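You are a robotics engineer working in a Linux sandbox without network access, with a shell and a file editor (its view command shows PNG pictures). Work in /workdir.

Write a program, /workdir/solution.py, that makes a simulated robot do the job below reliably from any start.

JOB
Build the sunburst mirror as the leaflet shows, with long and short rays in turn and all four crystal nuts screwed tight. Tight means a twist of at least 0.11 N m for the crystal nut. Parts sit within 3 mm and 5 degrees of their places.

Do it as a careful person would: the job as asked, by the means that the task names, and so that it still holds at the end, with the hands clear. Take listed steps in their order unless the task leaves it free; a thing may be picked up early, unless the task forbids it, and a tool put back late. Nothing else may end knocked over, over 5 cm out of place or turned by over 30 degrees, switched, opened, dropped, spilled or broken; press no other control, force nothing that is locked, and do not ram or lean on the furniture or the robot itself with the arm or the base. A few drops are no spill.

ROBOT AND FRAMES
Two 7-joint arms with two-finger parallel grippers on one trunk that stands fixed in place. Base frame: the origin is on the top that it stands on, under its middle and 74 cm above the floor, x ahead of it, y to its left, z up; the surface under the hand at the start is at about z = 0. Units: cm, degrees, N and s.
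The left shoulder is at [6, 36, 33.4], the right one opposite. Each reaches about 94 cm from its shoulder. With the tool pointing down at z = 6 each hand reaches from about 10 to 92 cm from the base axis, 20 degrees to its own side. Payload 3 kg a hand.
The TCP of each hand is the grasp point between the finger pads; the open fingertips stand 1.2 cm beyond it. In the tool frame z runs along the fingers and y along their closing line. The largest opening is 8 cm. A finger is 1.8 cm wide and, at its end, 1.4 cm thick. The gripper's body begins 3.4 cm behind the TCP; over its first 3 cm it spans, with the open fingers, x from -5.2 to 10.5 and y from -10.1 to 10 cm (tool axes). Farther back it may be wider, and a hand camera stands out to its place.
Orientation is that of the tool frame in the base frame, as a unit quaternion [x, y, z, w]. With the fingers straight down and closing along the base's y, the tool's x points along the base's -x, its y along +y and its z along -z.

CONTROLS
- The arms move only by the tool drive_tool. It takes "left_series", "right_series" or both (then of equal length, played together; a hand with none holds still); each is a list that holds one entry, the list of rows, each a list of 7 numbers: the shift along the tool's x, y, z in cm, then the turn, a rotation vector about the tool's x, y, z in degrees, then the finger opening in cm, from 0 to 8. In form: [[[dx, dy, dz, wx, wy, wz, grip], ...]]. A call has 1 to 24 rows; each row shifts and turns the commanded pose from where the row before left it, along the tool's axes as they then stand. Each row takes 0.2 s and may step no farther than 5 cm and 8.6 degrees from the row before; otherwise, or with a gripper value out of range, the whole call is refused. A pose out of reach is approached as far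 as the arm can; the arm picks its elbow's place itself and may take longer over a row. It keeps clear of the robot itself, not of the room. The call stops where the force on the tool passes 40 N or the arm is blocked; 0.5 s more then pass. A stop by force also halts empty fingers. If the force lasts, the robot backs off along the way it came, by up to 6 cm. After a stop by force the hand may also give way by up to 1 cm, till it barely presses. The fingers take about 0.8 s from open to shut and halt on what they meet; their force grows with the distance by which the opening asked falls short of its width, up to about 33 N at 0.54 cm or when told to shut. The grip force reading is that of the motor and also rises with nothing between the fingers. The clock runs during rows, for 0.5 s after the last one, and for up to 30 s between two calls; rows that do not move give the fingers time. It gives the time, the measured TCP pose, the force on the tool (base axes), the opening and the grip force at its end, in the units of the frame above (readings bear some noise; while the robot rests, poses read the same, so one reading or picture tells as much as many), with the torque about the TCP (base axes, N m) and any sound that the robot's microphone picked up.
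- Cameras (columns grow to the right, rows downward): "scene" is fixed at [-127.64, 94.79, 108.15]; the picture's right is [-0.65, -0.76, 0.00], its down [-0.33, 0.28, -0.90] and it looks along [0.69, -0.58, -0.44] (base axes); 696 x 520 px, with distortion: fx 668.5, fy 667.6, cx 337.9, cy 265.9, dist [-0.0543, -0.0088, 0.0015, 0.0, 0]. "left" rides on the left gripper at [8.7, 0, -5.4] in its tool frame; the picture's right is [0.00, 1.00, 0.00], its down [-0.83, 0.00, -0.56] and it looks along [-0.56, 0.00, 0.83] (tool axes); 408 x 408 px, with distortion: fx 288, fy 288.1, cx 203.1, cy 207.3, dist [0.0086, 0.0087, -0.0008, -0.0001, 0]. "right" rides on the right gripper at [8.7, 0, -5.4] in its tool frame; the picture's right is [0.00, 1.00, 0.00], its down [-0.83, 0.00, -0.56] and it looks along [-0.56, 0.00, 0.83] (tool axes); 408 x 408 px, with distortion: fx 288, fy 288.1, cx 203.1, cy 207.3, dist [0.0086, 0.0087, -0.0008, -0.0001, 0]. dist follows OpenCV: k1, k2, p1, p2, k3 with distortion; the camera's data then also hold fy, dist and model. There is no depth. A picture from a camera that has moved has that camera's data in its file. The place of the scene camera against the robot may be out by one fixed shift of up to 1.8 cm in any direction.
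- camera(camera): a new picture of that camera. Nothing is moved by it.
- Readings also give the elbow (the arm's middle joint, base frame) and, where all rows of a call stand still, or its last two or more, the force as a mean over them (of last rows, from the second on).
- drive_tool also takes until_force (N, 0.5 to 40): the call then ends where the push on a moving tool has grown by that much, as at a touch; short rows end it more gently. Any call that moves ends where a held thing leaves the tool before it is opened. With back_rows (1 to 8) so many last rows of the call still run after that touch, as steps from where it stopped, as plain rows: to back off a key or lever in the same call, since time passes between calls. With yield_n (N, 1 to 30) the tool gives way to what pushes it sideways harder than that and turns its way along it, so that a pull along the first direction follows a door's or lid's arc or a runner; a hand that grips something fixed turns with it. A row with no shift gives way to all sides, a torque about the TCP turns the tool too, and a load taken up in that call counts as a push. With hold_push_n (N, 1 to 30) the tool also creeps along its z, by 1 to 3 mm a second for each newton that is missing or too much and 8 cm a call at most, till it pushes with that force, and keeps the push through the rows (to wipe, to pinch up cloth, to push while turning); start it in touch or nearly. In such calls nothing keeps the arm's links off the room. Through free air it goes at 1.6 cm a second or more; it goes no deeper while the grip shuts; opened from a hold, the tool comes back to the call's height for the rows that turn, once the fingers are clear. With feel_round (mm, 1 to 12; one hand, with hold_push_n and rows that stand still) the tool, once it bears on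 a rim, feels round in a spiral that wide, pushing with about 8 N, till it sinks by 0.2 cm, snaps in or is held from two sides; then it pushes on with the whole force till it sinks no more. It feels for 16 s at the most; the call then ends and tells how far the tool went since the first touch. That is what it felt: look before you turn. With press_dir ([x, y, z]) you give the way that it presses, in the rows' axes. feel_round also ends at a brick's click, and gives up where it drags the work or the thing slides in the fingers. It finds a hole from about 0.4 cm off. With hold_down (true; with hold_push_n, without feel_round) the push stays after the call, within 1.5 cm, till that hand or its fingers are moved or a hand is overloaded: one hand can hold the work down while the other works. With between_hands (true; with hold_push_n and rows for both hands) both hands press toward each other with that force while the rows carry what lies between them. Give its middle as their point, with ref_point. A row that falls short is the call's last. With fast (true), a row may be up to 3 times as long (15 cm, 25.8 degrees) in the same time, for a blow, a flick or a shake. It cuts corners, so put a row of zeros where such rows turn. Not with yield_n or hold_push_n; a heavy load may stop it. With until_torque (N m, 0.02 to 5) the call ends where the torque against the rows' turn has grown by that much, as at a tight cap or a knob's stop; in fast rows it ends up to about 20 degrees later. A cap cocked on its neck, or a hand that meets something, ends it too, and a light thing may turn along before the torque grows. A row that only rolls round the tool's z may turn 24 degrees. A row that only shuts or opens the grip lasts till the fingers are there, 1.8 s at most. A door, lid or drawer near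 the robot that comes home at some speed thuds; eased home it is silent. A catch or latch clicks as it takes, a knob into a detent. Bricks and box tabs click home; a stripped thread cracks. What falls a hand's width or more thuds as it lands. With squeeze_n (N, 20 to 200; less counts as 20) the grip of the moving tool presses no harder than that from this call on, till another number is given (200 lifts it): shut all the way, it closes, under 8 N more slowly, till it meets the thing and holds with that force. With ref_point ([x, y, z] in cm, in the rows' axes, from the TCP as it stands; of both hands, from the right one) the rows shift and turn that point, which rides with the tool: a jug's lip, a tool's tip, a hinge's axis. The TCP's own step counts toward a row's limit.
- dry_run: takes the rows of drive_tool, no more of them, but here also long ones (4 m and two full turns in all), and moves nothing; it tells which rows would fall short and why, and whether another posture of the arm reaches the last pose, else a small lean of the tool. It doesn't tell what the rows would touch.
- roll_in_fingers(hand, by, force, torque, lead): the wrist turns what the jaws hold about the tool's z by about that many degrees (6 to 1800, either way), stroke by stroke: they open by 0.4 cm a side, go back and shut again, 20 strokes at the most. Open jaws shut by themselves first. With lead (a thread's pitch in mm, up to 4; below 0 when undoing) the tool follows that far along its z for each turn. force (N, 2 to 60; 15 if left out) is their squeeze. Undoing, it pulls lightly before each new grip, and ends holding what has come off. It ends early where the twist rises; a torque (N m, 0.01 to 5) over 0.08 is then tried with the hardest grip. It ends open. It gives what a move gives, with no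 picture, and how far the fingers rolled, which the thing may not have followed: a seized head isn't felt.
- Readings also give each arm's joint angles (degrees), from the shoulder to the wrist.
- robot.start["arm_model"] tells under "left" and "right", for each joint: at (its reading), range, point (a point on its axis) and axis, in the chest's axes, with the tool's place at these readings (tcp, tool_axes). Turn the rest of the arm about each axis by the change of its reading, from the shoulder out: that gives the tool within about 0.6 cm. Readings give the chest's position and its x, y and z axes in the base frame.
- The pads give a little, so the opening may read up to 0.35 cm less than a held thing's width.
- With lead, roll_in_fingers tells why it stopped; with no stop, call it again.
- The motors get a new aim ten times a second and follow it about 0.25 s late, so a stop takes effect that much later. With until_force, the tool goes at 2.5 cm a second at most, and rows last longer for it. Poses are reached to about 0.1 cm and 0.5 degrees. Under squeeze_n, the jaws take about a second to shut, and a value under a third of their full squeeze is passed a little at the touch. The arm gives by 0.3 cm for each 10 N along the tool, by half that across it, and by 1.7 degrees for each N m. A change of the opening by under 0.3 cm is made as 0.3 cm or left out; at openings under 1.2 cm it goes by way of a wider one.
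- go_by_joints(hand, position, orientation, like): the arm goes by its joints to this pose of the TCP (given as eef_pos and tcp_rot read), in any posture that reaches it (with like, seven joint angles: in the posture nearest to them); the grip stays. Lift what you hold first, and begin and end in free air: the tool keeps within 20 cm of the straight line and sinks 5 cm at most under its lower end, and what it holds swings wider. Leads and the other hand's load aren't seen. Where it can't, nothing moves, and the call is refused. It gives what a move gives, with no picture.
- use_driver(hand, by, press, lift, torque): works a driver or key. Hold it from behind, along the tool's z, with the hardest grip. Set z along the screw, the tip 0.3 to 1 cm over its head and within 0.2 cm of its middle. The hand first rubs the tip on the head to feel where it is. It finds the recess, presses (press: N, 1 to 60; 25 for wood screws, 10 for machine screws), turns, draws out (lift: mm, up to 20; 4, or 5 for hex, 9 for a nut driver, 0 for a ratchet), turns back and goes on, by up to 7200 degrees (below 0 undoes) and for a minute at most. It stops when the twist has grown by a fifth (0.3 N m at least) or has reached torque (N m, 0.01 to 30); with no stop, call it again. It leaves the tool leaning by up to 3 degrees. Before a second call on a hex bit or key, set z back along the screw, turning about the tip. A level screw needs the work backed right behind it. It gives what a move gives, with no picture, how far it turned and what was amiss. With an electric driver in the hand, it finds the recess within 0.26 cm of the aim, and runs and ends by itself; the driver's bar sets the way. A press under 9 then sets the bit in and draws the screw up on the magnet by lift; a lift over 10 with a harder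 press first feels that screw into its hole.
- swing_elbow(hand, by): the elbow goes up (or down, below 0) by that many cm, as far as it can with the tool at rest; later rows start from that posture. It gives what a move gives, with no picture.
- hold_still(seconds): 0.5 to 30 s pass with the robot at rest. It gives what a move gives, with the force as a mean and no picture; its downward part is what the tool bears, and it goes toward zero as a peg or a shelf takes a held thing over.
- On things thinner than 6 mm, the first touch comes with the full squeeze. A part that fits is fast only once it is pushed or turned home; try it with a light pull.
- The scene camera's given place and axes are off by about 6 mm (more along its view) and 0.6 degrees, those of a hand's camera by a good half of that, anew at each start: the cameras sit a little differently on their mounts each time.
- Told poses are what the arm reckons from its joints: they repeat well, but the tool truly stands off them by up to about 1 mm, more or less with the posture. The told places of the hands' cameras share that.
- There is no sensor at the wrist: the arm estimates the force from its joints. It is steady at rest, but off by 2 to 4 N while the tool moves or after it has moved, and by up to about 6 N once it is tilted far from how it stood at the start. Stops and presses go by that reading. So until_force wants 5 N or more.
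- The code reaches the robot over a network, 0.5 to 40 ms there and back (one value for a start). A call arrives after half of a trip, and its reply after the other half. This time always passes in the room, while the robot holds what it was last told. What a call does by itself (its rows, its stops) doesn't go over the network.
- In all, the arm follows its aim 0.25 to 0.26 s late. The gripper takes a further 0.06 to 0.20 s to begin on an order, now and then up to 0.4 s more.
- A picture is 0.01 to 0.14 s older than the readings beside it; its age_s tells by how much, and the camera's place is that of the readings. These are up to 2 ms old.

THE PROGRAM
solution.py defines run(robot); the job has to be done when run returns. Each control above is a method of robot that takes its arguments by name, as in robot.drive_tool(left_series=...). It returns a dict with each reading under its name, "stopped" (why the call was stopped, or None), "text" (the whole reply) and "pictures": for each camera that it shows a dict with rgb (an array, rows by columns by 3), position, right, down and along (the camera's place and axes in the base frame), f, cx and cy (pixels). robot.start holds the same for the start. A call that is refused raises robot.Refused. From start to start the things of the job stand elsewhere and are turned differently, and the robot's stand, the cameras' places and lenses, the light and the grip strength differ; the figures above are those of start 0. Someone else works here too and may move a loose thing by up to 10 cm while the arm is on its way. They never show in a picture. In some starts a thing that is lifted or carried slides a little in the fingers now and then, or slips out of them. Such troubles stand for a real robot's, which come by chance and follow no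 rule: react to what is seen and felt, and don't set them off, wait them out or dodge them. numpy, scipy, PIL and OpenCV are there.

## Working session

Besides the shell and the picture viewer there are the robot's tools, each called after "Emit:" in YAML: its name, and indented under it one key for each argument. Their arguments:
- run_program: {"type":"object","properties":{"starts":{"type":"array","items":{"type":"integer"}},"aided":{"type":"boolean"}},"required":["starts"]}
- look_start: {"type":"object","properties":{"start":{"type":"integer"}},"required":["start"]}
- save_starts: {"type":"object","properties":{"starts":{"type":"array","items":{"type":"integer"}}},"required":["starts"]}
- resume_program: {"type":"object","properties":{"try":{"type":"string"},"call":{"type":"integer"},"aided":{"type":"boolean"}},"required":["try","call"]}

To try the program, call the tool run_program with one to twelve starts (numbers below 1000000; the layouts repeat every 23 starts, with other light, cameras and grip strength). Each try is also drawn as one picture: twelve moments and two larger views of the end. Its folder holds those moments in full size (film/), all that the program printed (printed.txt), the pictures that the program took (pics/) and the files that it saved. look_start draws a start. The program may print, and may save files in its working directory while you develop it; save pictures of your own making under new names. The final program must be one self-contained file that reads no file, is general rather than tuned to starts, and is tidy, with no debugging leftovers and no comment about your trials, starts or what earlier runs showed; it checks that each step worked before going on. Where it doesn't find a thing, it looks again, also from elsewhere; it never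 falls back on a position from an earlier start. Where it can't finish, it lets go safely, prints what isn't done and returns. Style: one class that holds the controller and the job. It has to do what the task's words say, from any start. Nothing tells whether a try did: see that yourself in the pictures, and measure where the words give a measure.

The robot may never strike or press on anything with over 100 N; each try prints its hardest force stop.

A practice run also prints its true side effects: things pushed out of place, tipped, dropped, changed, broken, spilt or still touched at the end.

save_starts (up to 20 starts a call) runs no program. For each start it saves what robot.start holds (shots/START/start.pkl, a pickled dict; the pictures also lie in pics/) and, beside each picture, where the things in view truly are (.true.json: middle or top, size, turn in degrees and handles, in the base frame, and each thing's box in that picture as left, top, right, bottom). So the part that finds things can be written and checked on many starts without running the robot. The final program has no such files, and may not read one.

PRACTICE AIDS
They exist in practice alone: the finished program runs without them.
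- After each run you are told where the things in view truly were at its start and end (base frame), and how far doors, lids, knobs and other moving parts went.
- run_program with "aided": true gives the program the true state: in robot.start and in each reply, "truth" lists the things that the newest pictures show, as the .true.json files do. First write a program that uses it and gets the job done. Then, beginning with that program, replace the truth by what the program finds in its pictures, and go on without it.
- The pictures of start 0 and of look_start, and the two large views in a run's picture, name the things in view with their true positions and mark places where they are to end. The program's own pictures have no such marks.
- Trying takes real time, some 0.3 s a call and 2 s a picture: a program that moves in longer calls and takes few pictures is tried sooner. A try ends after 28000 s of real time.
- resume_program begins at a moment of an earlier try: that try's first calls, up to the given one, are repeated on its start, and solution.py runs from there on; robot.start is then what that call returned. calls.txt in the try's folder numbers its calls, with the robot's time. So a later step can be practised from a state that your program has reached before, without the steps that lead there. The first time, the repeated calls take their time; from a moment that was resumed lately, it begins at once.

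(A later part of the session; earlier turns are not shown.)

```bash
cd /workdir && sed -n 820,1190p src/f_job.py
```

```text
        """
        if part.kind in GEM_AT:
            tops = [(8 * abs(x - 2.3), (x, 0, RAY_TOP - 0.4)) for x in (2.3, 3.6, 0.9, -0.6)]
            hooks = (GEM_AT[part.kind] - 1.6, 0, 0.65), (3.0, -2.4, 0.45), (RAY_END + 0.85, 0, 0.7), (3.0, 2.4, 0.45)
            pitches = 10, -10, 22, -20, 32, 42, 50
        else:
            tops, hooks, pitches = [(0, (0, 0, 2 * NUT_FLAT - 0.4))], (), (0, 10, -10, 22, -20, 32)
        touches = []
        for pitch, turn in itertools.product(pitches, (0, -20, 20, -40, 40, -65, 65)):
            yaw = polar(self.arm, part.pose @ pose(x=3))[1] + turn
            spots = [(cost + 60 * (pitch > 32), top, False) for cost, top in tops]
            if hooks and pitch >= 32:
                across = yaw - yaw_of(part.pose)
                spots.append((0.5 * abs(wrap(across, 90)), hooks[round(across / 90) % 4], True))
            for cost, spot, pulls in spots:
                touch = pose(*carry(part.pose, spot), yaw, pitch) @ pose(-0.9 * np.sign(pitch), 0, 1.2)
                if (self.is_free([touch @ pose(z=height) for height in np.linspace(0.4, HOVER, 6)], heights, 0)
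                        and not self.was_missed(touch @ pose(z=HOVER))):
                    touches.append((cost + abs(pitch) + 0.15 * abs(turn), touch, pulls))
        return [option[1:] for option in sorted(touches, key=lambda option: option[0])]

    def drags(self, part):
        """Ways to draw a part to where it is easy to grip, or else out into the open, the shortest first.

        Each is the touch, the shift, the points that part and hand pass, and the loose parts in their way.
        """
        fixed, others = self.obstacles(self.loose), without(self.loose, part)
        touches, roomy, options = self.fingertip_touches(part, fixed)[:12], grown(fixed, 0.75), []
        sole = footprint(part) if part.kind in GEM_AT else carry(part.pose, ring(0.7, 0, 8))
        for angle, length in itertools.product(range(0, 360, 15), range(4, 26, 3)):
            shift = pose(*carry(pose(yaw=angle), [length, 0, 0]))
            swept = np.vstack([sole + shift[:3, 3] * done / length for done in np.arange(2, length + 0.1, 0.5)])
            if (fixed[map_cells(swept)] < swept[:, 2] + 0.3).all():
                options.append((length + 20 * sum(runs_into(swept, other, 1.0) for other in others), shift, swept))
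        options.sort(key=lambda option: option[0])
        room = room_around(self.ground > 5)

        def clearance(place):
            return room[map_cells(carry(place, [RAY_GRIP * (part.kind in GEM_AT), 0, 0]))]

        for helps in (lambda place: self.grasp_cost(part.kind, place, roomy) < (28 if part.kind in GEM_AT else 48),
                      lambda place: distance(part.pose, self.arm.base) + 3.5 < distance(place, self.arm.base) < 26,
                      lambda place: clearance(part.pose) + 2.5 < clearance(place) < 14):
            for _, shift, swept in (option for option in options[:80] if touches and helps(option[1] @ part.pose)):
                plans = []
                for touch, pulls in touches:
                    if pulls and levelled(touch)[:3, 0] @ shift[:3, 3] < 0.85 * np.linalg.norm(shift[:3, 3]):
                        continue
                    borne = touch if part.kind in GEM_AT else raised(touch, 0.4)
                    path = through(touch @ pose(z=HOVER), borne, shift @ borne, shift @ touch @ pose(z=HOVER))
                    points = np.vstack([swept] + [carry(place, hand_points(0)) for place in path])
                    plans.append(([other for other in others if runs_into(points, other, 0.8)], touch, path, points))
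                for blockers, touch, path, points in sorted(plans, key=lambda plan: len(plan[0])):
                    if self.is_free(path, fixed, 0):
                        yield touch, shift, points, blockers
                        break

    def draw_out(self, part, touch, shift):
        """Draw a part along with a fingertip. False if the arm can't get there."""
        if not self.approach([(True, touch @ pose(z=HOVER), touch, shift @ touch)], 0):
            return False
        self.missed.append(touch @ pose(z=HOVER))
        touch = np.linalg.solve(part.pose, touch)
        if self.recognise(part):
            touch = part.pose @ touch
            self.move(raised(touch, 1.3), 2.0)
            self.lower(raised(touch, 0.75))
            pressed = not self.lower(touch, 0.1)
            start = raised(self.hand, -0.1 * pressed)
            self.move(start)
            self.move(shift @ start, 0.4, until_force=15.0)
            part.pose = pose(*(self.hand - touch)[:2, 3]) @ part.pose
            self.move(raised(self.hand, HOVER))
            self.relocate(part)
        return True

    # -------------------------------------------------------------- the disc

    def in_the_way(self):
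        zone = self.keep_out()
        return [part for part in self.loose if zone[map_cells(footprint(part))].any()]

    def suits(self, place, room, slack=0.0):
        return (WORK_RADIUS[0] - slack <= distance(place, self.arm.base) <= WORK_RADIUS[1] + slack
                and room[map_cells(place[:3, 3])] >= WORK_ROOM - slack)

    def choose_spot(self, room):
        """The spot with room for the whole sunburst that takes the least clearing and sliding."""
        start, best = self.disc.pose, (np.inf, None)
        least = min(room[map_cells(start[:3, 3])] - 0.5, WORK_ROOM - 2 if self.fitted else PLATE_RADIUS + 1)
        points = [footprint(part) for part in self.loose]
        for radius, bearing in itertools.product(np.arange(*WORK_RADIUS, 1.5), range(-90, 91, 2)):
            spot = levelled(from_polar(self.arm, radius + 0.5, bearing, 0))
            way = np.linspace(start[:3, 3], spot[:3, 3], 20)
            if self.suits(spot, room) and room[map_cells(way)].min() >= least:
                gaps = [np.linalg.norm(corners[:, None] - way, axis=-1).min(0) for corners in points]
                cost = (sum(gap[-1] < WORK_ROOM or gap.min() < PLATE_RADIUS + 2.5 for gap in gaps)
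                        + 0.05 * distance(start, spot) - 0.3 * min(room[map_cells(spot[:3, 3])], WORK_ROOM + 2))
                best = min(best, (cost, spot), key=lambda option: option[0])
        if best[1] is None:
            raise RuntimeError("there is no room to build the mirror")
        return best[1]

    def slide_disc(self):
        """Pull the disc by a leading stud toward the work spot, with a finger squarely behind the stud."""
        way = self.spot[:3, 3] - levelled(self.disc.pose)[:3, 3]
        heading, heights, options = way / np.linalg.norm(way), self.obstacles(self.assembly()), []
        trailed = 1 - np.exp(-np.linalg.norm(way) / 20)
        for angle, pitch, side, askew in itertools.product(STUD_ANGLES, (0, 12, 22, 32), (90, -90), range(-60, 61, 15)):
            stud = self.disc.pose @ stud_at(angle)
            lever = (stud[:3, 3] - self.disc.pose[:3, 3]) / STUD_CIRCLE
            lead = lever @ heading
            lever = (1 - trailed) * lever + trailed * heading
            end = self.spot[:3, 3] + STUD_CIRCLE * lever / np.linalg.norm(lever)
            yaw = np.degrees(np.arctan2(way[1], way[0])) + side + askew
            grasp, goal = (pose(*point[:2], STUD_TOP + 0.15, yaw, pitch) for point in (stud[:3, 3], end))
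            if lead > 0:
                options.append((abs(askew) + 0.5 * pitch - 60 * lead + 0.1 * abs(polar(self.arm, grasp)[3]),
                                angle, grasp, goal))
        chosen = self.approach((((angle, grasp, goal), grasp @ pose(z=HOVER), grasp, goal)
                                for _, angle, grasp, goal in sorted(options, key=lambda option: option[0])
                                if self.is_free(straight(goal, grasp) + [grasp @ pose(z=HOVER)], heights, 2.0)),
                               APPROACH_OPENING["disc"])
        if chosen is None:
            raise RuntimeError("the disc can't be slid to where there is room")
        if not self.track_disc(self.look()):
            return
        angle, grasp, goal = chosen
        grasp[:2, 3] = (self.disc.pose @ stud_at(angle))[:2, 3]
        if self.move(grasp @ pose(z=2)) and self.lower(grasp):
            self.set_fingers(0)
            if self.width > 0.2:
                arrived = self.haul(raised(goal, 0.1))
                self.disc.pose = pose(*(self.hand - grasp)[:2, 3]) @ self.disc.pose
                if not arrived:
                    self.ground[map_cells(self.disc.pose[:3, 3] + heading * (PLATE_RADIUS + 1))] = 1
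            self.set_fingers(APPROACH_OPENING["disc"])
        self.move(self.hand @ pose(z=HOVER))

    def place_disc(self):
        """See to it that the disc stands within reach, with room for its rays."""
        for _ in range(40):
            room = room_around(self.ground > 0)
            if not self.all_known():
                self.search(self.hand)
            if self.suits(self.disc.pose, room, 1.3):
                self.spot = levelled(self.disc.pose)
            elif self.spot is None or not self.suits(self.spot, room):
                self.spot = self.choose_spot(room)
            blockers = self.in_the_way()
            if blockers:
                if self.pick(min(blockers, key=self.effort)):
                    self.park()
            elif distance(self.spot, self.disc.pose) > 0.01:
                self.slide_disc()
                self.find_disc()
            else:
                return
        raise RuntimeError("no room could be made for the mirror")

    def effort(self, part):
        """How awkward it is to fetch a loose part."""
        return next(self.free_grasps(part, self.obstacles([part])), (NO_GRASP,))[0] + 0.2 * distance(part.pose, self.hand)

    # -------------------------------------------------------------- building

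    def free_seats(self):
        """The free seats for the held part that the hand has room at, the handiest first."""
        part, heights = self.held, self.obstacles(self.assembly())
        wrist, options = polar(self.arm, self.hand)[3], []
        for seat in seats(part.kind):
            goal = self.above(seat, 0)
            if any(other.kind == part.kind and distance(other.seat, seat) < 1 for other in self.fitted):
                continue
            if part.kind == "mirror" and min(distance(goal, self.disc.pose @ stud_at(a)) for a in STUD_ANGLES) < 3.6:
                continue
            if self.is_free([goal, raised(goal, 4)], heights, APPROACH_OPENING[part.kind]):
                options.append((abs(polar(self.arm, goal)[3] - wrist / 2), seat))
        return [seat for _, seat in sorted(options, key=lambda option: option[0])]

    def above(self, seat, height):
        """The hand's pose that holds its part so high above a seat."""
        return raised(self.disc.pose @ seat, height) @ np.linalg.inv(self.held.grip)

    def line_up(self, seat, height, tolerance):
        """Steer the held part by sight until it stands right above its seat. False if that fails."""
        for _ in range(4):
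            view = self.look()
            if not (self.measure_held(view) and self.track_disc(view)):
                return False
            miss = offset(raised(self.disc.pose @ seat, height), self.hand @ self.held.grip)
            if np.linalg.norm(miss[:2]) < tolerance and abs(miss[2]) < 0.3 and np.linalg.norm(miss[3:]) < 1.5:
                return True
            self.move(self.above(seat, height), 1.5)
            tolerance += 0.05
        return False

    def sink(self, seat):
        """Lower the lined-up part onto its seat, feeling for the way in if it hangs. False if it doesn't get there."""
        part = self.held
        rest, slack = THREAD_LENGTH if part.kind == "nut" else 0, SEAT_SLACK[part.kind]

        def is_down():
            return offset(self.disc.pose @ seat, self.hand @ part.grip)[2] - rest < slack

        stops = [self.above(seat, rest - 0.08)]
        if part.kind in GEM_AT:
            stops[:0] = self.above(seat @ HUB_CLEARANCE, 1.1), self.above(seat, 0.95)
        self.drive(through(self.hand, *stops, step=0.08), 0.17, until_force=7.0)
        if not (is_down() or self.slipped):
            self.drive([self.hand], rests=4, hold_push_n=6.0, feel_round=2.5,
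                       press_dir=(-(self.hand @ HAND_TO_TOOL)[2, :3]).tolist())
            slack += 0.03
        return is_down() and not self.slipped and (part.kind == "nut" or self.is_seated(self.look(), part.kind, seat))

    def turn_nut(self, nut, turns):
        """Turn the nut between the fingers, by some turns at the most. True as soon as it holds the twist."""
        station = self.hand
        for _ in range(turns):
            self.call("roll_in_fingers", hand=self.side, by=360.0, force=15.0, torque=TWIST, lead=10 * THREAD_PITCH)
            self.opening = APPROACH_OPENING["nut"]
            nut.turned += abs(self.reading["fingers rolled"])
            if self.reading["stopped"]:
                return "twist" in self.reading["stopped"]
            self.move(pose(*station[:2, 3], self.nut_station(nut)[2, 3], yaw_of(self.hand)))
        return False

    def nut_station(self, nut):
        """Where the hand stands to turn a nut on its stud, with the fingertips above the bezel."""
        return raised(self.disc.pose @ nut.seat, NUT_GRIP + max(0.1, THREAD_LENGTH - THREAD_PITCH * nut.turned / 360))

    def tighten(self, nut):
        """Turn a nut until it holds the twist. True if it did so without having moved."""
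        bearing, heights = polar(self.arm, self.nut_station(nut))[1], self.obstacles(self.assembly())
        goals = [pose(*self.nut_station(nut)[:3, 3], bearing + self.arm.sense * turn) for turn in (0, 45, -45, 90)]
        if not self.approach(((True, raised(goal, 3), goal) for goal in goals
                              if self.is_free([goal], heights, APPROACH_OPENING["nut"])), APPROACH_OPENING["nut"]):
            return False
        if not self.track_disc(self.look()):
            self.find_disc()
            return False
        goal, before = pose(*self.nut_station(nut)[:3, 3], yaw_of(self.hand)), nut.turned
        holds = self.move(raised(goal, 2.5)) and self.lower(goal) and self.turn_nut(nut, 3)
        self.move(raised(self.hand, 3), 2.5)
        return holds and nut.turned - before < 40

    def tighten_nuts(self):
        """Go over the nuts crosswise until all four, one after the other, hold the twist without moving."""
        nuts = sorted((part for part in self.fitted if part.kind == "nut"), key=lambda nut: yaw_of(nut.seat))
        in_a_row = 0
        for nut in [nuts[index] for index in (0, 2, 1, 3)] * 6:
            in_a_row = in_a_row + 1 if self.tighten(nut) else 0
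            if in_a_row == len(nuts):
                return
        raise RuntimeError("the nuts would not get tight")

    def put_in(self):
        """Put the held part on its seat and check that it sits there."""
        part = self.held
        if not holds_well(part):
            return self.park()
        if part.kind in GEM_AT:
            outsides, high, close, aside = (2.5, 0), 1.8, 1.55, HUB_CLEARANCE
        else:
            outsides, high = (0,), STUD_TOP + 1.0 - seats(part.kind)[0][2, 3]
            close, aside = high - 0.55, np.eye(4)
        entries = [(seat, seat @ pose(x=outside)) for seat in self.free_seats() for outside in outsides]
        chosen = self.approach(((seat, entry), self.above(entry, high), self.above(seat, 0), self.above(seat, HOVER))
                               for seat, entry in entries)
        if not self.still_held():
            return
        if chosen is None:
            return self.park()
        seat, entry = chosen
        if self.line_up(entry, high, 0.4):
            for _ in range(2):
                self.move(self.above(seat @ aside, close), 1.5)
                if self.slipped or not self.line_up(seat @ aside, close, 0.12):
                    break
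                if self.sink(seat):
                    part.seat, part.turned = seat, 0
                    self.fitted.append(part)
                    if part.kind == "nut":
                        self.turn_nut(part, LOOSE_TURNS)
                    self.release()
                    return self.check_seated(part)
            if not self.slipped:
                self.move(raised(self.hand, high + 1 - offset(self.disc.pose @ seat, self.hand @ part.grip)[2]), 1.0)
        if self.still_held():
            self.park()
        self.find_disc()

    def is_seated(self, view, kind, seat):
        """Whether a picture shows a part on its seat."""
        hub = carry(self.disc.pose, prism(((HUB_RADIUS, 0), (HUB_RADIUS, HUB_TOP))))
        fit = fit_edges([view], kind, self.disc.pose @ seat, (0.3, 0.3, 0.03, 0.2, 0.2, 3), (7, 4, 2.5, 2),
                        [hub] if kind in GEM_AT else ())
        return fit.quality > 0.55 and distance(fit.pose, self.disc.pose @ seat) < 0.27

    def check_seated(self, part):
        view = self.look()
        if not (self.track_disc(view) and self.is_seated(view, part.kind, part.seat)):
            self.inspect([part])

    def inspect(self, parts):
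        """Look at fitted parts from above. Those that aren't on their seats count as loose again, and are looked for."""
        for height, turn in ((18, 0), (18, 40), (18, -40), (24, 0)):
            view = self.look_down_on(self.disc.pose, height, turn)
            if view is not None and self.track_disc(view):
                parts = [part for part in parts if not self.is_seated(view, part.kind, part.seat)]
            else:
                self.find_disc()
            if not parts:
                return True
        self.fitted = without(self.fitted, *parts)
        self.search(self.disc.pose)
        return False

    def add(self, kind):
        """Take a step toward bringing a part of a kind to its place. Stray parts are cleared up first."""
        if kind in GEM_AT:
            self.place_disc()
        if not self.all_known():
            self.search(self.hand)
        parts = [part for part in self.loose if part.stray] or [part for part in self.loose if part.kind == kind]
        if self.pick(min(parts, key=self.effort)):
            self.put_in()

    def lacking(self):
        """The kinds of parts that are still to be put in, in the leaflet's order."""
        return [kind for kind, count in KIT.items() if sum(part.kind == kind for part in self.fitted) < count]

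    def build(self):
        self.choose_arm()
        self.survey()
        self.calibrate_close()
        self.place_disc()
        self.calibrate_close()
        in_vain = 0
        while self.lacking():
            kind, count = self.lacking()[0], len(self.fitted)
            if in_vain > 20:
                raise RuntimeError(f"a {kind} would not go in")
            if kind != "mirror" or self.inspect(self.fitted):
                self.add(kind)
            in_vain = 0 if len(self.fitted) > count else in_vain + 1
        self.tighten_nuts()

    def withdraw(self):
        """Put down what the hand still holds, and lift it clear."""
        if self.held:
            self.set_down()
        if self.ground is not None:
            self.rise()


def run(robot):
    builder = SunburstBuilder(robot)
    try:
        builder.build()
    except Exception as trouble:
        undone = [f"{kind} fitting" for kind in builder.lacking()] + ["nut tightening"]
        print(f"Stopped: {trouble}. Not done: {', '.join(undone)}.")
    try:
        builder.withdraw()
    except robot.Refused as trouble:
        print(f"The hand could not be lifted clear: {trouble}.")
```

```bash
cd /workdir && cat src/b_kit.py src/d_map.py && grep -n "245" src/*.py && cat ed.py && cat build.py
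```

```text
# ----------------------------------------------------- the parts of the kit

PLATE_RADIUS, PLATE_TOP = 10.2, 0.59
HUB_RADIUS, HUB_TOP = 4.05, 1.93
SLOT_HALF_WIDTH, WEDGE_RADIUS, WEDGE_TOP = 0.773, 6.6, 1.34
PIN_CIRCLE = 5.3
STUD_CIRCLE, STUD_RADIUS, STUD_TOP = 5.7, 0.25, 3.48
STUD_ANGLES = (15, 105, 195, 285)
RAY_START, RAY_END, RAY_HALF_WIDTH, RAY_TOP, RAY_HOLE = -1.09, 4.39, 0.7, 1.2, 0.335
GEM_AT = {"long ray": 9.9, "short ray": 6.9}
GEM_COLOUR = {"long ray": "pink", "short ray": "blue"}
FLANGE_RADIUS, FLANGE_TOP, RIM_INNER, RIM_OUTER, RIM_TOP = 5.37, 0.3, 4.07, 4.32, 1.62
BEZEL_INNER, BEZEL_FLOOR, BEZEL_HOLE, WALL_INNER, WALL_OUTER, WALL_TOP = 4.55, 0.4, 0.35, 6.8, 7.12, 1.58
HOLLOWS = {"mirror": (RIM_INNER, RIM_TOP - FLANGE_TOP), "bezel": (WALL_INNER, WALL_TOP - BEZEL_FLOOR)}
NUT_CONE = ((0.94, 0.0), (0.6, 1.2))
NUT_CRYSTAL = ((0.65, 1.2), (1.17, 1.68), (1.17, 2.5), (0.62, 3.1))
NUT_MIDDLE, NUT_FLAT, NUT_HOLE = 2.1, 1.08, 0.3
LAID_DOWN = pose(-NUT_MIDDLE, 0, NUT_FLAT, pitch=90) @ pose(yaw=22.5)    # a nut in the frame of a lying nut
THREAD_PITCH, THREAD_LENGTH = 0.08, 0.45
KIT = {"long ray": 6, "short ray": 6, "mirror": 1, "bezel": 1, "nut": 4}
LEAFLET_WIDTH, LEAFLET_SLOPE, LEAFLET_TOP = 42.0, 1.9, 28.0


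def new_part(kind, place, stray=False):
    """A stray part has fallen: it may lie tilted or on top of others.

    A nut that has toppled is a "lying nut". Its pose is kept level, and .tip says how far its cone points upward.
    """
    return SimpleNamespace(kind=kind, pose=place, stray=stray, rolled=0, tip=0)


def without(parts, *left_out):
    return [part for part in parts if not any(part is other for other in left_out)]


def stud_at(angle):
    return pose(yaw=angle) @ pose(x=STUD_CIRCLE)


def solids(kind):
    """Convex bodies, as corner lists, that together hold a part."""
    if kind in GEM_AT:
        gem = GEM_AT[kind]
        return [box((RAY_START, RAY_END), (-RAY_HALF_WIDTH, RAY_HALF_WIDTH), (0, RAY_TOP)),
                np.vstack([box([RAY_END], (-0.6, 0.6), (0, 0.6)), box([gem], (-0.3, 0.3), (0, 0.4))]),
                prism(((0.78, 0.4), (0.78, 0.8), (0.4, 1.1)), 8, x=gem)]
    if kind == "mirror":
        return [prism(((FLANGE_RADIUS, 0), (FLANGE_RADIUS, FLANGE_TOP), (RIM_OUTER, RIM_TOP)))]
    if kind == "bezel":
        return [prism(((WALL_OUTER + 0.1, 0), (WALL_OUTER + 0.1, WALL_TOP)), 36)]
    if kind == "nut":
        return [prism(NUT_CONE, 16), prism(NUT_CRYSTAL, 8)]
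    if kind == "lying nut":
        return [carry(LAID_DOWN, corners) for corners in solids("nut")]
    return [prism(((PLATE_RADIUS, 0), (PLATE_RADIUS, PLATE_TOP)), 36),
            prism(((WEDGE_RADIUS + 0.1, 0), (WEDGE_RADIUS + 0.1, HUB_TOP)))] + [
        carry(stud_at(angle), prism(((STUD_RADIUS, 0), (STUD_RADIUS, STUD_TOP)), 8)) for angle in STUD_ANGLES]


# An edge is an array of rows (point, tangent). The functions below give the
# edges of a part that show well from the point "eye", all in the part's frame.

def line_edge(start, end, count):
    start, end = np.array(start, float), np.array(end, float)
    points = start + (np.arange(count)[:, None] + 0.5) / count * (end - start)
    return np.hstack([points, np.tile(end - start, (count, 1))])


def round_edge(radius, z, count, x=0.0, y=0.0):
    """A circle that runs anticlockwise; a negative radius makes it run clockwise."""
    points = ring(abs(radius), z, count, x, y)
    return np.hstack([points, np.cross([0, 0, np.sign(radius)], points - [x, y, z])])


def brink(edge, eye):
    """That share of a level edge whose side face, to its right, is turned away from the eye."""
    return edge[(np.cross(edge[:, 3:], [0, 0, 1]) * (eye - edge[:, :3])).sum(1) < 0]


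def front(edge, eye):
    return edge[(np.cross(edge[:, 3:], [0, 0, 1]) * (eye - edge[:, :3])).sum(1) > 0]


def outline(corners, eye, spacing=0.25):
    """Silhouette of a convex body."""
    axes = np.linalg.svd((corners.mean(0) - eye)[None])[2]
    seen = (corners - eye) @ axes.T
    hull = corners[cv2.convexHull(np.float32(seen[:, 1:] / seen[:, :1]), returnPoints=False)[:, 0]]
    return np.vstack([line_edge(start, end, max(1, round(np.linalg.norm(end - start) / spacing)))
                      for start, end in zip(hull, np.roll(hull, -1, 0))])


def beside(edge, silhouette, eye):
    """That share of an edge which shows beside a silhouette."""
    sides = (edge[:, :3] - eye) @ np.cross(silhouette[:, :3] - eye, silhouette[:, 3:]).T
    return edge[(sides.min(1) < 0) & (sides.max(1) > 0)]


def moved(edge, place):
    return np.hstack([carry(place, edge[:, :3]), edge[:, 3:] @ place[:3, :3].T])


def disc_edges(eye):
    edges = [brink(round_edge(PLATE_RADIUS, PLATE_TOP, 120), eye), round_edge(HUB_RADIUS, HUB_TOP, 96)]
    wedge = np.vstack([line_edge([4.4, SLOT_HALF_WIDTH, WEDGE_TOP], [6.4, SLOT_HALF_WIDTH, WEDGE_TOP], 5),
                       line_edge([6.4, -SLOT_HALF_WIDTH, WEDGE_TOP], [4.4, -SLOT_HALF_WIDTH, WEDGE_TOP], 5)])
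    back = line_edge([WEDGE_RADIUS, -0.75, WEDGE_TOP], [WEDGE_RADIUS, 0.75, WEDGE_TOP], 4)
    slot = np.vstack([wedge, moved(back, pose(yaw=15))])
    return np.vstack(edges + [brink(moved(slot, pose(yaw=angle)), eye) for angle in range(0, 360, 30)])


def stud_edges(eye):
    profile = (STUD_RADIUS, STUD_TOP - 0.9), (STUD_RADIUS, STUD_TOP - 0.14), (STUD_RADIUS - 0.09, STUD_TOP)
    edge = outline(prism(profile, 12), eye, 0.12)
    return edge[edge[:, 2] > STUD_TOP - 0.85]


def ray_edges(kind, eye):
    half, top = RAY_HALF_WIDTH, RAY_TOP
    ends = [line_edge([RAY_START, half - 0.1, z], [RAY_START, 0.1 - half, z], 6) for z in (top, 0)]
    gem = round_edge(0.75, 0.7, 16, x=GEM_AT[kind])
    return np.vstack([line_edge([RAY_START, -half, top], [RAY_END, -half, top], 18),
                      line_edge([RAY_END, half, top], [RAY_START, half, top], 18),
                      ends[0], front(ends[1], eye), round_edge(-RAY_HOLE, top, 16),
                      gem[gem[:, 0] > GEM_AT[kind] - 0.4]])


def side_edges(eye):
    """A ray that lies on its side."""
    return outline(box((RAY_START, RAY_END), (-RAY_TOP / 2, RAY_TOP / 2), (0, 2 * RAY_HALF_WIDTH)), eye, 0.3)


def mirror_edges(eye):
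    flange = round_edge(FLANGE_RADIUS, FLANGE_TOP, 72)
    hidden = np.linalg.norm((flange[:, :3] + (eye - flange[:, :3]) * (RIM_TOP - FLANGE_TOP)
                             / (eye[2] - FLANGE_TOP))[:, :2], axis=1) < RIM_OUTER + 0.15
    return np.vstack([flange[~hidden], front(round_edge(FLANGE_RADIUS, 0.0, 72), eye),
                      brink(round_edge(RIM_OUTER, RIM_TOP, 72), eye),
                      brink(round_edge(-RIM_INNER, RIM_TOP, 72), eye)])


def bezel_edges(eye):
    floor = np.vstack([round_edge(-BEZEL_INNER, BEZEL_FLOOR, 90), front(round_edge(-BEZEL_INNER, 0.0, 90), eye)]
                      + [round_edge(-BEZEL_HOLE, BEZEL_FLOOR, 14, *stud_at(angle)[:2, 3]) for angle in STUD_ANGLES])
    rise = (WALL_TOP - floor[:, 2:3]) / (eye[2] - floor[:, 2:3])
    hidden = np.linalg.norm((floor[:, :3] + (eye - floor[:, :3]) * rise)[:, :2], axis=1) > WALL_INNER - 0.05
    return np.vstack([floor[~hidden], brink(round_edge(WALL_OUTER, WALL_TOP, 120), eye),
                      brink(round_edge(-WALL_INNER, WALL_TOP, 120), eye)])


def nut_edges(eye):
    cone, crystal = (outline(corners, eye, 0.2) for corners in solids("nut"))
    rise = (1.7 - cone[:, 2:3]) / (eye[2] - cone[:, 2:3])
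    hidden = np.linalg.norm((cone[:, :3] + (eye - cone[:, :3]) * rise)[:, :2], axis=1) < 1.2
    return np.vstack([cone[~hidden], crystal[crystal[:, 2] > 1.6]])


def lying_nut_edges(eye):
    eye = carry(np.linalg.inv(LAID_DOWN), eye)
    cone, crystal = (outline(corners, eye, 0.2) for corners in solids("nut"))
    if eye[2] > 0:
        edges = [beside(cone, crystal, eye), crystal[crystal[:, 2] > 1.5]]
    else:
        edges = [cone[(cone[:, 2] > 0) & (cone[:, 2] < 1.1)], beside(crystal, cone, eye),
                 round_edge(*NUT_CONE[0], 24), round_edge(NUT_HOLE, 0, 8)]
    return moved(np.vstack(edges), LAID_DOWN)


def edges_of(kind, eye):
    if kind in GEM_AT:
        return ray_edges(kind, eye)
    return {"disc": disc_edges, "stud": stud_edges, "ray on its side": side_edges, "mirror": mirror_edges,
            "bezel": bezel_edges, "nut": nut_edges, "lying nut": lying_nut_edges}[kind](eye)


# ---------------------------------------------------------------- the height map

CELL, TALL = 0.25, 99.0
MAP_CORNER, MAP_SHAPE = np.array([-25.0, -130.0]), (460, 1040)


def map_points(z=0.0):
    rows, columns = np.indices(MAP_SHAPE)
    return np.stack([MAP_CORNER[0] + rows * CELL, MAP_CORNER[1] + columns * CELL, np.full(MAP_SHAPE, z)], -1)


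def map_cells(points):
    cells = np.clip(np.round((np.asarray(points)[..., :2] - MAP_CORNER) / CELL), 0, np.array(MAP_SHAPE) - 1)
    return cells[..., 0].astype(int), cells[..., 1].astype(int)


def carve_heights(views, parts):
    """Upper bounds on the height of everything but the parts: space is free where the table shows through it.

    Glare hides the colours, so it passes for the table only far from anything unknown.
    """
    masks = []
    for view in views:
        known = covered(view, placed_solids(parts), 6)
        unknown = cv2.medianBlur(np.uint8((view.maps["filled"] > 0.5) & view.clear & ~known), 5)
        glare = (view.image.min(2) > 235) & (cv2.distanceTransform(1 - unknown, cv2.DIST_L2, 5) < 45)
        free = cv2.medianBlur(np.uint8(((view.maps["table"] > 0.3) & ~glare | known) & view.clear), 5)
        _, labels, stats, _ = cv2.connectedComponentsWithStats(free)
        masks.append((free > 0) & (stats[labels, cv2.CC_STAT_AREA] > 2500))
    heights = np.full(MAP_SHAPE, TALL)
    for z in (0, 1, 2, 3, 4, 5, 6, 8, 10, 12, 14, 17, 20):
        unproven = heights == TALL
        points = map_points(z)[unproven]
        free = np.any([sample(mask, project(view, points)) > 0.9 for view, mask in zip(views, masks)], 0)
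        heights[unproven] = np.where(free, z, TALL)
    heights = cv2.morphologyEx(heights, cv2.MORPH_OPEN, np.ones((3, 3), np.uint8))
    for leaflet in find_leaflets(heights):
        heights = lean_leaflet(heights, leaflet)
    return heights


def with_robot(heights, bases):
    """Draw in the robot's mast, which looks like the table, and the bases of its arms."""
    x, y, _ = map_points().transpose(2, 0, 1)
    for base in bases:
        away = np.hypot(x - base[0, 3], y - base[1, 3])
        heights = np.where((away < 11) & (x > base[0, 3] - 2), np.minimum(heights, 2), heights)
        heights[away < 8.25] = 14
        heights[away < 6] = TALL
    heights[np.hypot(np.maximum(x, 0), y) < 5.5] = 10
    heights[np.hypot(np.maximum(x + 2, 0), y) < 3] = TALL
    return heights


def find_leaflets(heights):
    """Poses of the middles of the leaflets' feet: straight edges of their width with bare table before them."""
    taken, half = np.float32(heights > 0), LEAFLET_WIDTH / 2
    span = np.linspace(1 - half, half - 1, 21)
    behind, before = box((0.8, 2.0, 5.0), span, [0]), box((-0.8, -1.6), span, [0])
    beside = box((1.0, 2.0), (-half - 0.8, half + 0.8), [0])
    border = map_points()[cv2.morphologyEx(taken, cv2.MORPH_GRADIENT, np.ones((2, 2))) > 0]
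    border = border[(border[:, 0] > 30) & (border[:, 0] < 65)]
    candidates = []
    for yaw in range(-30, 31, 2):
        inside, ahead, aside = (taken[map_cells(border[:, None] + carry(pose(yaw=yaw), points))].mean(1)
                                for points in (behind, before, beside))
        score = inside - ahead - 0.05 * aside
        candidates += [(score[index], yaw, border[index]) for index in np.flatnonzero(score > 0.88)]
    leaflets = []
    for _, yaw, middle in sorted(candidates, key=lambda candidate: -candidate[0]):
        foot = pose(*middle, yaw)
        if all(distance(foot, other) > half for other in leaflets):
            edge = carry(np.linalg.inv(foot), border)
            edge = edge[(abs(edge[:, 0]) < 1.2) & (abs(edge[:, 1]) < half - 3)]
            slope, depth = np.polyfit(edge[:, 1], edge[:, 0], 1)
            leaflets.append(foot @ pose(x=depth - CELL / 2, yaw=-np.degrees(slope)))
    return leaflets


def lean_leaflet(heights, leaflet):
    """A leaflet leans back, which leaves room above its foot that no view from the front can prove."""
    depth, side, _ = carry(np.linalg.inv(leaflet), map_points()).transpose(2, 0, 1)
    beyond = np.where((depth > -1) & (depth < 22) & (heights > 0), abs(side) - LEAFLET_WIDTH / 2, np.inf)
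    leant = np.where(beyond < 2, np.clip(depth * LEAFLET_SLOPE + 0.8, 0, LEAFLET_TOP), heights)
    return np.where((beyond >= 2) & (beyond < 5), cv2.morphologyEx(leant, cv2.MORPH_OPEN, np.ones((7, 7))), leant)


def heights_of(parts, hollow=False):
    """A map of some parts. Mirror and bezel are solid in it, unless their hollows are asked for."""
    heights = np.zeros(MAP_SHAPE)
    for part in parts:
        for corners in placed_solids([part]):
            cells = np.int32(np.stack(map_cells(corners)[::-1], 1))
            left, top, width, height = cv2.boundingRect(cells)
            tops = cv2.fillConvexPoly(np.zeros((height, width)), cv2.convexHull(cells - cells.min(0)), corners[:, 2].max())
            if hollow and part.kind in HOLLOWS:
                radius, depth = HOLLOWS[part.kind]
                cv2.circle(tops, (width // 2, height // 2), int(radius / CELL) - 1, tops.max() - depth, -1)
            window = heights[top:top + height, left:left + width]
            np.maximum(window, tops, out=window)
    return heights


def grown(heights, margin):
    return cv2.dilate(heights, disk(margin / CELL))


def room_around(taken):
    """For each cell of the map, the distance to the nearest one that is taken."""
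    return cv2.distanceTransform(np.uint8(~taken), cv2.DIST_L2, 5) * CELL

src/c_vision.py:436:        warm += list(view.maps["warm"][cone & ~crystal & (view.image.max(2) < 245)])
"""tiny editing helper"""
import re
def rep(f,a,b,n=1):
    f='src/'+{'a':'a_geometry','b':'b_kit','c':'c_vision','d':'d_map','e':'e_arm','f':'f_job'}[f]+'.py';s=open(f).read()
    assert s.count(a)>=1 and (n==0 or s.count(a)==n),(s.count(a),a[:60]);open(f,'w').write(s.replace(a,b))
def fn(f,name,new):
    """replace a function or method by new text"""
    f='src/'+{'a':'a_geometry','b':'b_kit','c':'c_vision','d':'d_map','e':'e_arm','f':'f_job'}[f]+'.py';s=open(f).read()
    m=re.search(r'^( *)def %s\(.*?(?=^\1[^ \n]|^[^ \n]|\Z)'%name,s,re.S|re.M);assert m,name
    old=m.group(0);tail=old[len(old.rstrip('\n')):]
    open(f,'w').write(s[:m.start()]+(new.strip('\n')+tail if new.strip() else '')+s[m.end():])
import sys,glob,base64,zlib
s=''.join(open(f).read() for f in sorted(glob.glob('src/[a-z]_*.py')))
if len(sys.argv)>1:
    s+='\n\nimport base64,zlib\nRESUME=%s\n'%('zlib.decompress(base64.b64decode(%r))'%base64.b64encode(zlib.compress(open(sys.argv[2],'rb').read())) if len(sys.argv)>2 else None)
    s+="TRACED='survey search find_disc calibrate_close recognise free_up clear_away pick park draw_out slide_disc choose_spot put_in line_up add rise check_seated turn_nut tighten turn_to roll_over dismiss close_on search_around take_strays inspect measure_held sink'.split()\n"
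    s+=open('dev/wrap.py').read()+open('dev/%s.py'%sys.argv[1]).read()
open('solution.py','w').write(s);compile(s,'solution.py','exec')
```

```bash
cd /workdir && sed -n 330,512p src/c_vision.py; ls dev; cat K.sh L.sh
```

```text
        first = reaches[:2] if kind == "nut" else (0.35 * scale + 1, 3)
        place = fit_edges([view], kind, place, (1, 1, height_spread, 0.01, 0.01, 0.01), first, hiding).pose
    if kind == "bezel":
        place = orient_bezel(view, place)
    elif kind in TURN_PERIOD:
        turns = [place @ pose(yaw=angle) for angle in np.linspace(0, TURN_PERIOD[kind], 15, endpoint=False)]
        place = best_match(view, kind, turns, hidden)
    return fit_edges([view], kind, place, (1, 1, height_spread, 0.01, 0.01, 8), reaches, hiding)


def calibrate(views, place, mount):
    """Fit the camera's mount error and the disc's pose to pictures of the bare disc, taking in one at a time."""
    for count in range(1, len(views) + 1):
        fit = fit_edges(views[:count], "disc", levelled(place), (1, 1, 0.01, 0.01, 0.01, 8), (10, 7, 5, 3, 2, 2),
                        mount=mount)
        place, mount = fit.pose, fit.mount
    return fit


def presence(view, part, others=()):
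    """How well a part's shape stands out from the table: 1 at best; None where the view can't tell."""
    bodies = placed_solids([part])
    scale = pixels_per_cm(view, part.pose)
    inside = covered(view, bodies)
    around = covered(view, bodies, round(0.8 * scale) + 1) & ~covered(view, bodies, round(0.2 * scale) + 1)
    if part.kind == "bezel":
        hole = covered(view, [carry(part.pose, ring(BEZEL_INNER - 0.2, 0.3))])
        inside &= ~hole
        around |= hole & covered(view, [carry(part.pose, ring(WALL_INNER - 0.2, WALL_TOP))])
    visible = view.clear & ~covered(view, placed_solids(others), 2)
    framed = min(in_frame(view, project(view, points), 2).mean() for points in (np.vstack(bodies), footprint(part)))
    if framed < 0.8 or (inside & visible).sum() < 0.7 * inside.sum() or (around & visible).sum() < 20:
        return None
    return view.maps["filled"][inside & visible].mean() - view.maps["solid"][around & visible].mean()


def find_parts(views, kind, others=()):
    """Parts of one kind that lie on the table and agree with all the views."""
    sightings = []
    hiding = placed_solids(others)
    for view in views:
        rough = find_rays(view, kind) if kind in GEM_AT else find_round(view, kind, covered(view, hiding, 1))
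        for place in rough:
            if (presence(view, new_part(kind, place), others) or 0) > 0.4:
                fit = fit_rough(view, kind, place, hiding)
                part = new_part(kind, levelled(fit.pose))
                part.quality, part.score = fit.quality, presence(view, part, others) or 0
                sightings.append(part)
    found = []
    for part in sorted(sightings, key=lambda part: -part.quality - part.score):
        if part.quality > 0.5 and all(distance(part.pose, other.pose) > 1.4 for other in found):
            scores = [score for score in (presence(view, part, others) for view in views) if score is not None]
            part.score = np.mean(scores) if scores else 0
            if part.score > 0.6:
                found.append(part)
    return found


# A stray part is spotted by a round landmark on it, and then turned about that:
# (the part's shape, the landmark's middle, its radius, the step of the yaw, the pitches to try).
LANDMARKS = {"mirror": [("mirror", (0, 0, FLANGE_TOP), FLANGE_RADIUS, 360, [0])],
             "bezel": [("bezel", (0, 0, WALL_TOP), WALL_OUTER, 2, [0])],
             "nut": [("lying nut", (0, 0, NUT_FLAT), NUT_FLAT, 15, (-40, -20, 0, 20, 40, 60, 90)),
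                     ("lying nut", (-NUT_MIDDLE, 0, NUT_FLAT), NUT_FLAT, 15, (40, 60, 90)),
                     ("nut", (0, 0, NUT_MIDDLE), NUT_FLAT, 15, [0])],
             **{kind: [(kind, (gem, 0, 0.7), 0.75, 2, range(-12, 25, 6))] for kind, gem in GEM_AT.items()}}


def roundness(view, grid, radius, cell, hidden):
    """For each cell of a grid, how well the picture's edges follow a circle around it."""
    pixels = project(view, grid)
    down, across = np.gradient(sample(view.image, pixels), axis=(0, 1))
    edges = ((down + 1j * across) ** 2).sum(2) * (sample(view.clear & ~hidden, pixels) > 0.99) * in_frame(view, pixels, 3)
    edges /= abs(edges) + 8
    kernel, bearing = ring_kernel(radius - 0.15, radius + 0.15, cell)
    return weighted(edges.real, kernel * np.cos(2 * bearing)) + weighted(edges.imag, kernel * np.sin(2 * bearing))


def find_landmarks(views, kind, middle, others):
    """Points in space around a spot at which the views agree on a landmark that belongs to no known part."""
    _, (*_, lowest), radius, *_ = LANDMARKS[kind][0]
    cell, heights = 0.125, lowest + np.arange(0, 4.5, 0.35)
    steps = np.arange(-20, 20, cell)
    grid = carry(levelled(middle), box(steps, steps, [0])).reshape(len(steps), len(steps), 3)
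    alike = (kind, *GEM_AT) if kind == "nut" else kind
    known = [placed_solids([part])[-1] for part in others if part.kind.endswith(alike)]
    scores = np.zeros((len(heights), *grid.shape[:2]))
    for view in views:
        hidden = covered(view, known, 3)
        for score, z in zip(scores, heights):
            if kind in GEM_AT:
                colour = colour_at(view, GEM_COLOUR[kind], grid + [0, 0, z], hidden)
                score += ring_share(colour, 0, radius, cell) - ring_share(colour, 1.2, 1.7, cell) - 0.003 * z
            else:
                pale = ring_share(colour_at(view, "pale", grid + [0, 0, z]), 0, radius, cell) if kind == "nut" else 1
                score += ramp(pale, -0.2, 0.6) * roundness(view, grid + [0, 0, z], radius, cell, hidden) - 0.003 * z
    return [grid[index] + [0, 0, heights[scores[:, index[0], index[1]].argmax()]]
            for index in peaks(scores.max(0), 0.07 * len(views), 12)]


def nut_colours(views, part):
    """1 if a nut's crystal is pale and its cone is of copper, where they show without glare; 0 if not at all."""
    pale, warm = [], []
    for view in views:
        cone, crystal = (covered(view, [corners]) & view.clear for corners in placed_solids([part]))
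        pale += list(view.maps["pale"][crystal & ~cone])
        warm += list(view.maps["warm"][cone & ~crystal & (view.image.max(2) < 245)])
    return ramp(sum(pale) / (len(pale) + 1), 0.25, 0.55) * ramp((sum(warm) + 80) / (len(warm) + 80), 0.1, 0.35)


def fit_stray(views, kind, start):
    """Fit a part that may be tilted and lie on others. A ray may also be on its side."""
    tipped = (2, 5) if kind in GEM_AT else {"nut": (2, 2), "lying nut": (2, 8)}.get(kind, (6, 6))
    reaches = [max(1.5, length * pixels_per_cm(views[0], start)) for length in (0.5, 0.3, 0.15, 0.08)]
    fit = max((fit_edges(views, shape, start, (0.5, 0.5, 0.3, *tipped, 8), reaches)
               for shape in [kind] + ["ray on its side"] * (kind in GEM_AT)), key=lambda fit: fit.quality)
    if kind.endswith("nut"):
        fit.quality *= nut_colours(views, new_part(kind, fit.pose))
    return fit


def take_pose(part, place):
    """Give a part the pose that was fitted to it."""
    if part.kind == "lying nut":
        part.tip = np.degrees(np.arctan2(-place[2, 0], place[2, 2]))
        x, y, z = carry(place, [0, 0, NUT_FLAT])
        place = pose(x, y, max(z - NUT_FLAT, 0), yaw_of(place @ pose(pitch=-part.tip)))
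    part.pose = place


def stray_at(views, kind, point):
    """The part of a kind that fits best around a landmark. Of near equals, the least tilted is taken."""
    options = []
    for name, middle, _, step, pitches in LANDMARKS[kind]:
        for pitch in pitches:
            starts = [pose(*point, yaw, pitch) @ pose(*np.negative(middle))
                      for yaw in range(0, TURN_PERIOD.get(name, 360), step)]
            if carry(starts[0], solids(name)[0])[:, 2].min() > -0.8:
                starts.sort(key=lambda place: -sum(edge_score(view, name, place) for view in views))
                fits = [fit_stray(views, name, start) for start in starts[:1 if pitch else 3]]
                options += [(fit.count * (fit.quality - 0.6 - tilt_of(fit.pose) / 1000), name, fit) for fit in fits]
    _, name, fit = max(options, key=lambda option: option[0])
    part = new_part(name, None, stray=True)
    take_pose(part, fit.pose)
    part.quality = fit.quality - (kind == "nut") * 8 / (fit.count + 1)
    return part


def roll_of(view, ray):
    """0 if a ray's gem faces up. If not, the side of the ray to which it has to be rolled: 1 or -1."""
    along = np.linspace(-1.5, 1.5, 25) + GEM_AT[ray.kind]
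    right, middle, left = (share(colour_at(view, GEM_COLOUR[ray.kind], carry(ray.pose, box(along, [y], [0.8]))))
                           for y in (-0.35, 0, 0.35))
    return 0 if min(right, middle, left) > 0.15 else 1 if right > left else -1


def orient_bare_disc(views, place):
    """Of the twelve turns that fit the disc's slots, the one that also fits its studs."""
    turns = [place @ pose(yaw=angle) for angle in range(0, 360, 30)]
    return max(turns, key=lambda turned: sum(stud_feet(view, turned) for view in views))


def stud_feet(view, place):
    """How little of the wedges' brass shows where the studs should stand."""
    feet = carry(place, ring(STUD_CIRCLE, WEDGE_TOP + 0.2, 4, phase=STUD_ANGLES[0]))
    return np.median(sample(view.tones[..., 0], project(view, feet)))


def orient_disc(view, place, fitted):
    """Sharpen a rough pose of the disc. Its rays give the turn; of equal turns, the least is taken."""
    rays = [part for part in fitted if part.kind in GEM_AT]
    if not rays:
        return orient_bare_disc([view], levelled(fit_rough(view, "disc", place).pose))
    middle = [carry(place, prism(((WALL_OUTER + 0.5, 0), (WALL_OUTER + 0.5, STUD_TOP))))]
    place = fit_edges([view], "disc", place, (1, 1, 0.01, 0.01, 0.01, 0.01), (8, 5, 3), middle).pose
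    scores = {}
    for angle in range(-180, 180):
        turned = place @ pose(yaw=angle)
        gems = [share(colour_at(view, GEM_COLOUR[ray.kind],
                                carry(turned @ ray.seat, ring(0.65, 0.8, 8, x=GEM_AT[ray.kind])))) for ray in rays]
        scores[angle] = np.mean(gems) - abs(angle) / 600 + (stud_feet(view, turned) if len(rays) == len(fitted) else 0)
    return levelled(place @ pose(yaw=max(scores, key=scores.get)))

ba.py
c1.py
drops.py
e1.py
e2.py
e3.py
e4.py
exp8.py
geo.py
geo2.py
geo3.py
inject.py
m1.py
m2.py
m3.py
m4.py
m5.py
m6.py
m7.py
m8.py
m9.py
mk6.py
mk8.py
mv.py
nuteval.py
nutset.py
nutshow.py
nutv.py
off.py
p1.py
pres.py
refit.py
reg.py
show.py
sim.py
stat.py
stray.py
strayreg.py
t1.py
t2.py
t3.py
t4.py
t5.py
vis0.py
vw.py
wrap.py
xlib.py
zoom.py
#!/bin/bash
./L.sh $1 $2 $3 ${4:-130} | grep -vE " fit disc| look v|search_around|take_strays|turn_to| search " | awk '!($2=="fit" && ($0 ~ / q0\.[0-5]/ )) {print}' | awk '{ if ($2=="fit") { if (n++<2) print } else {n=0; if ($0 !~ /drive/ || $0 ~ /limit|w[0-2]\./) print} }'
#!/bin/bash
# L.sh RUN t0 t1 [width]
sed -E 's/ +/ /g; s/-0\. /0 /g; s/ 0\. / 0 /g' runs/$1/dev.log | awk -v a=$2 -v b=$3 '$1+0>=a&&$1+0<=b' | cut -c1-${4:-190}
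```

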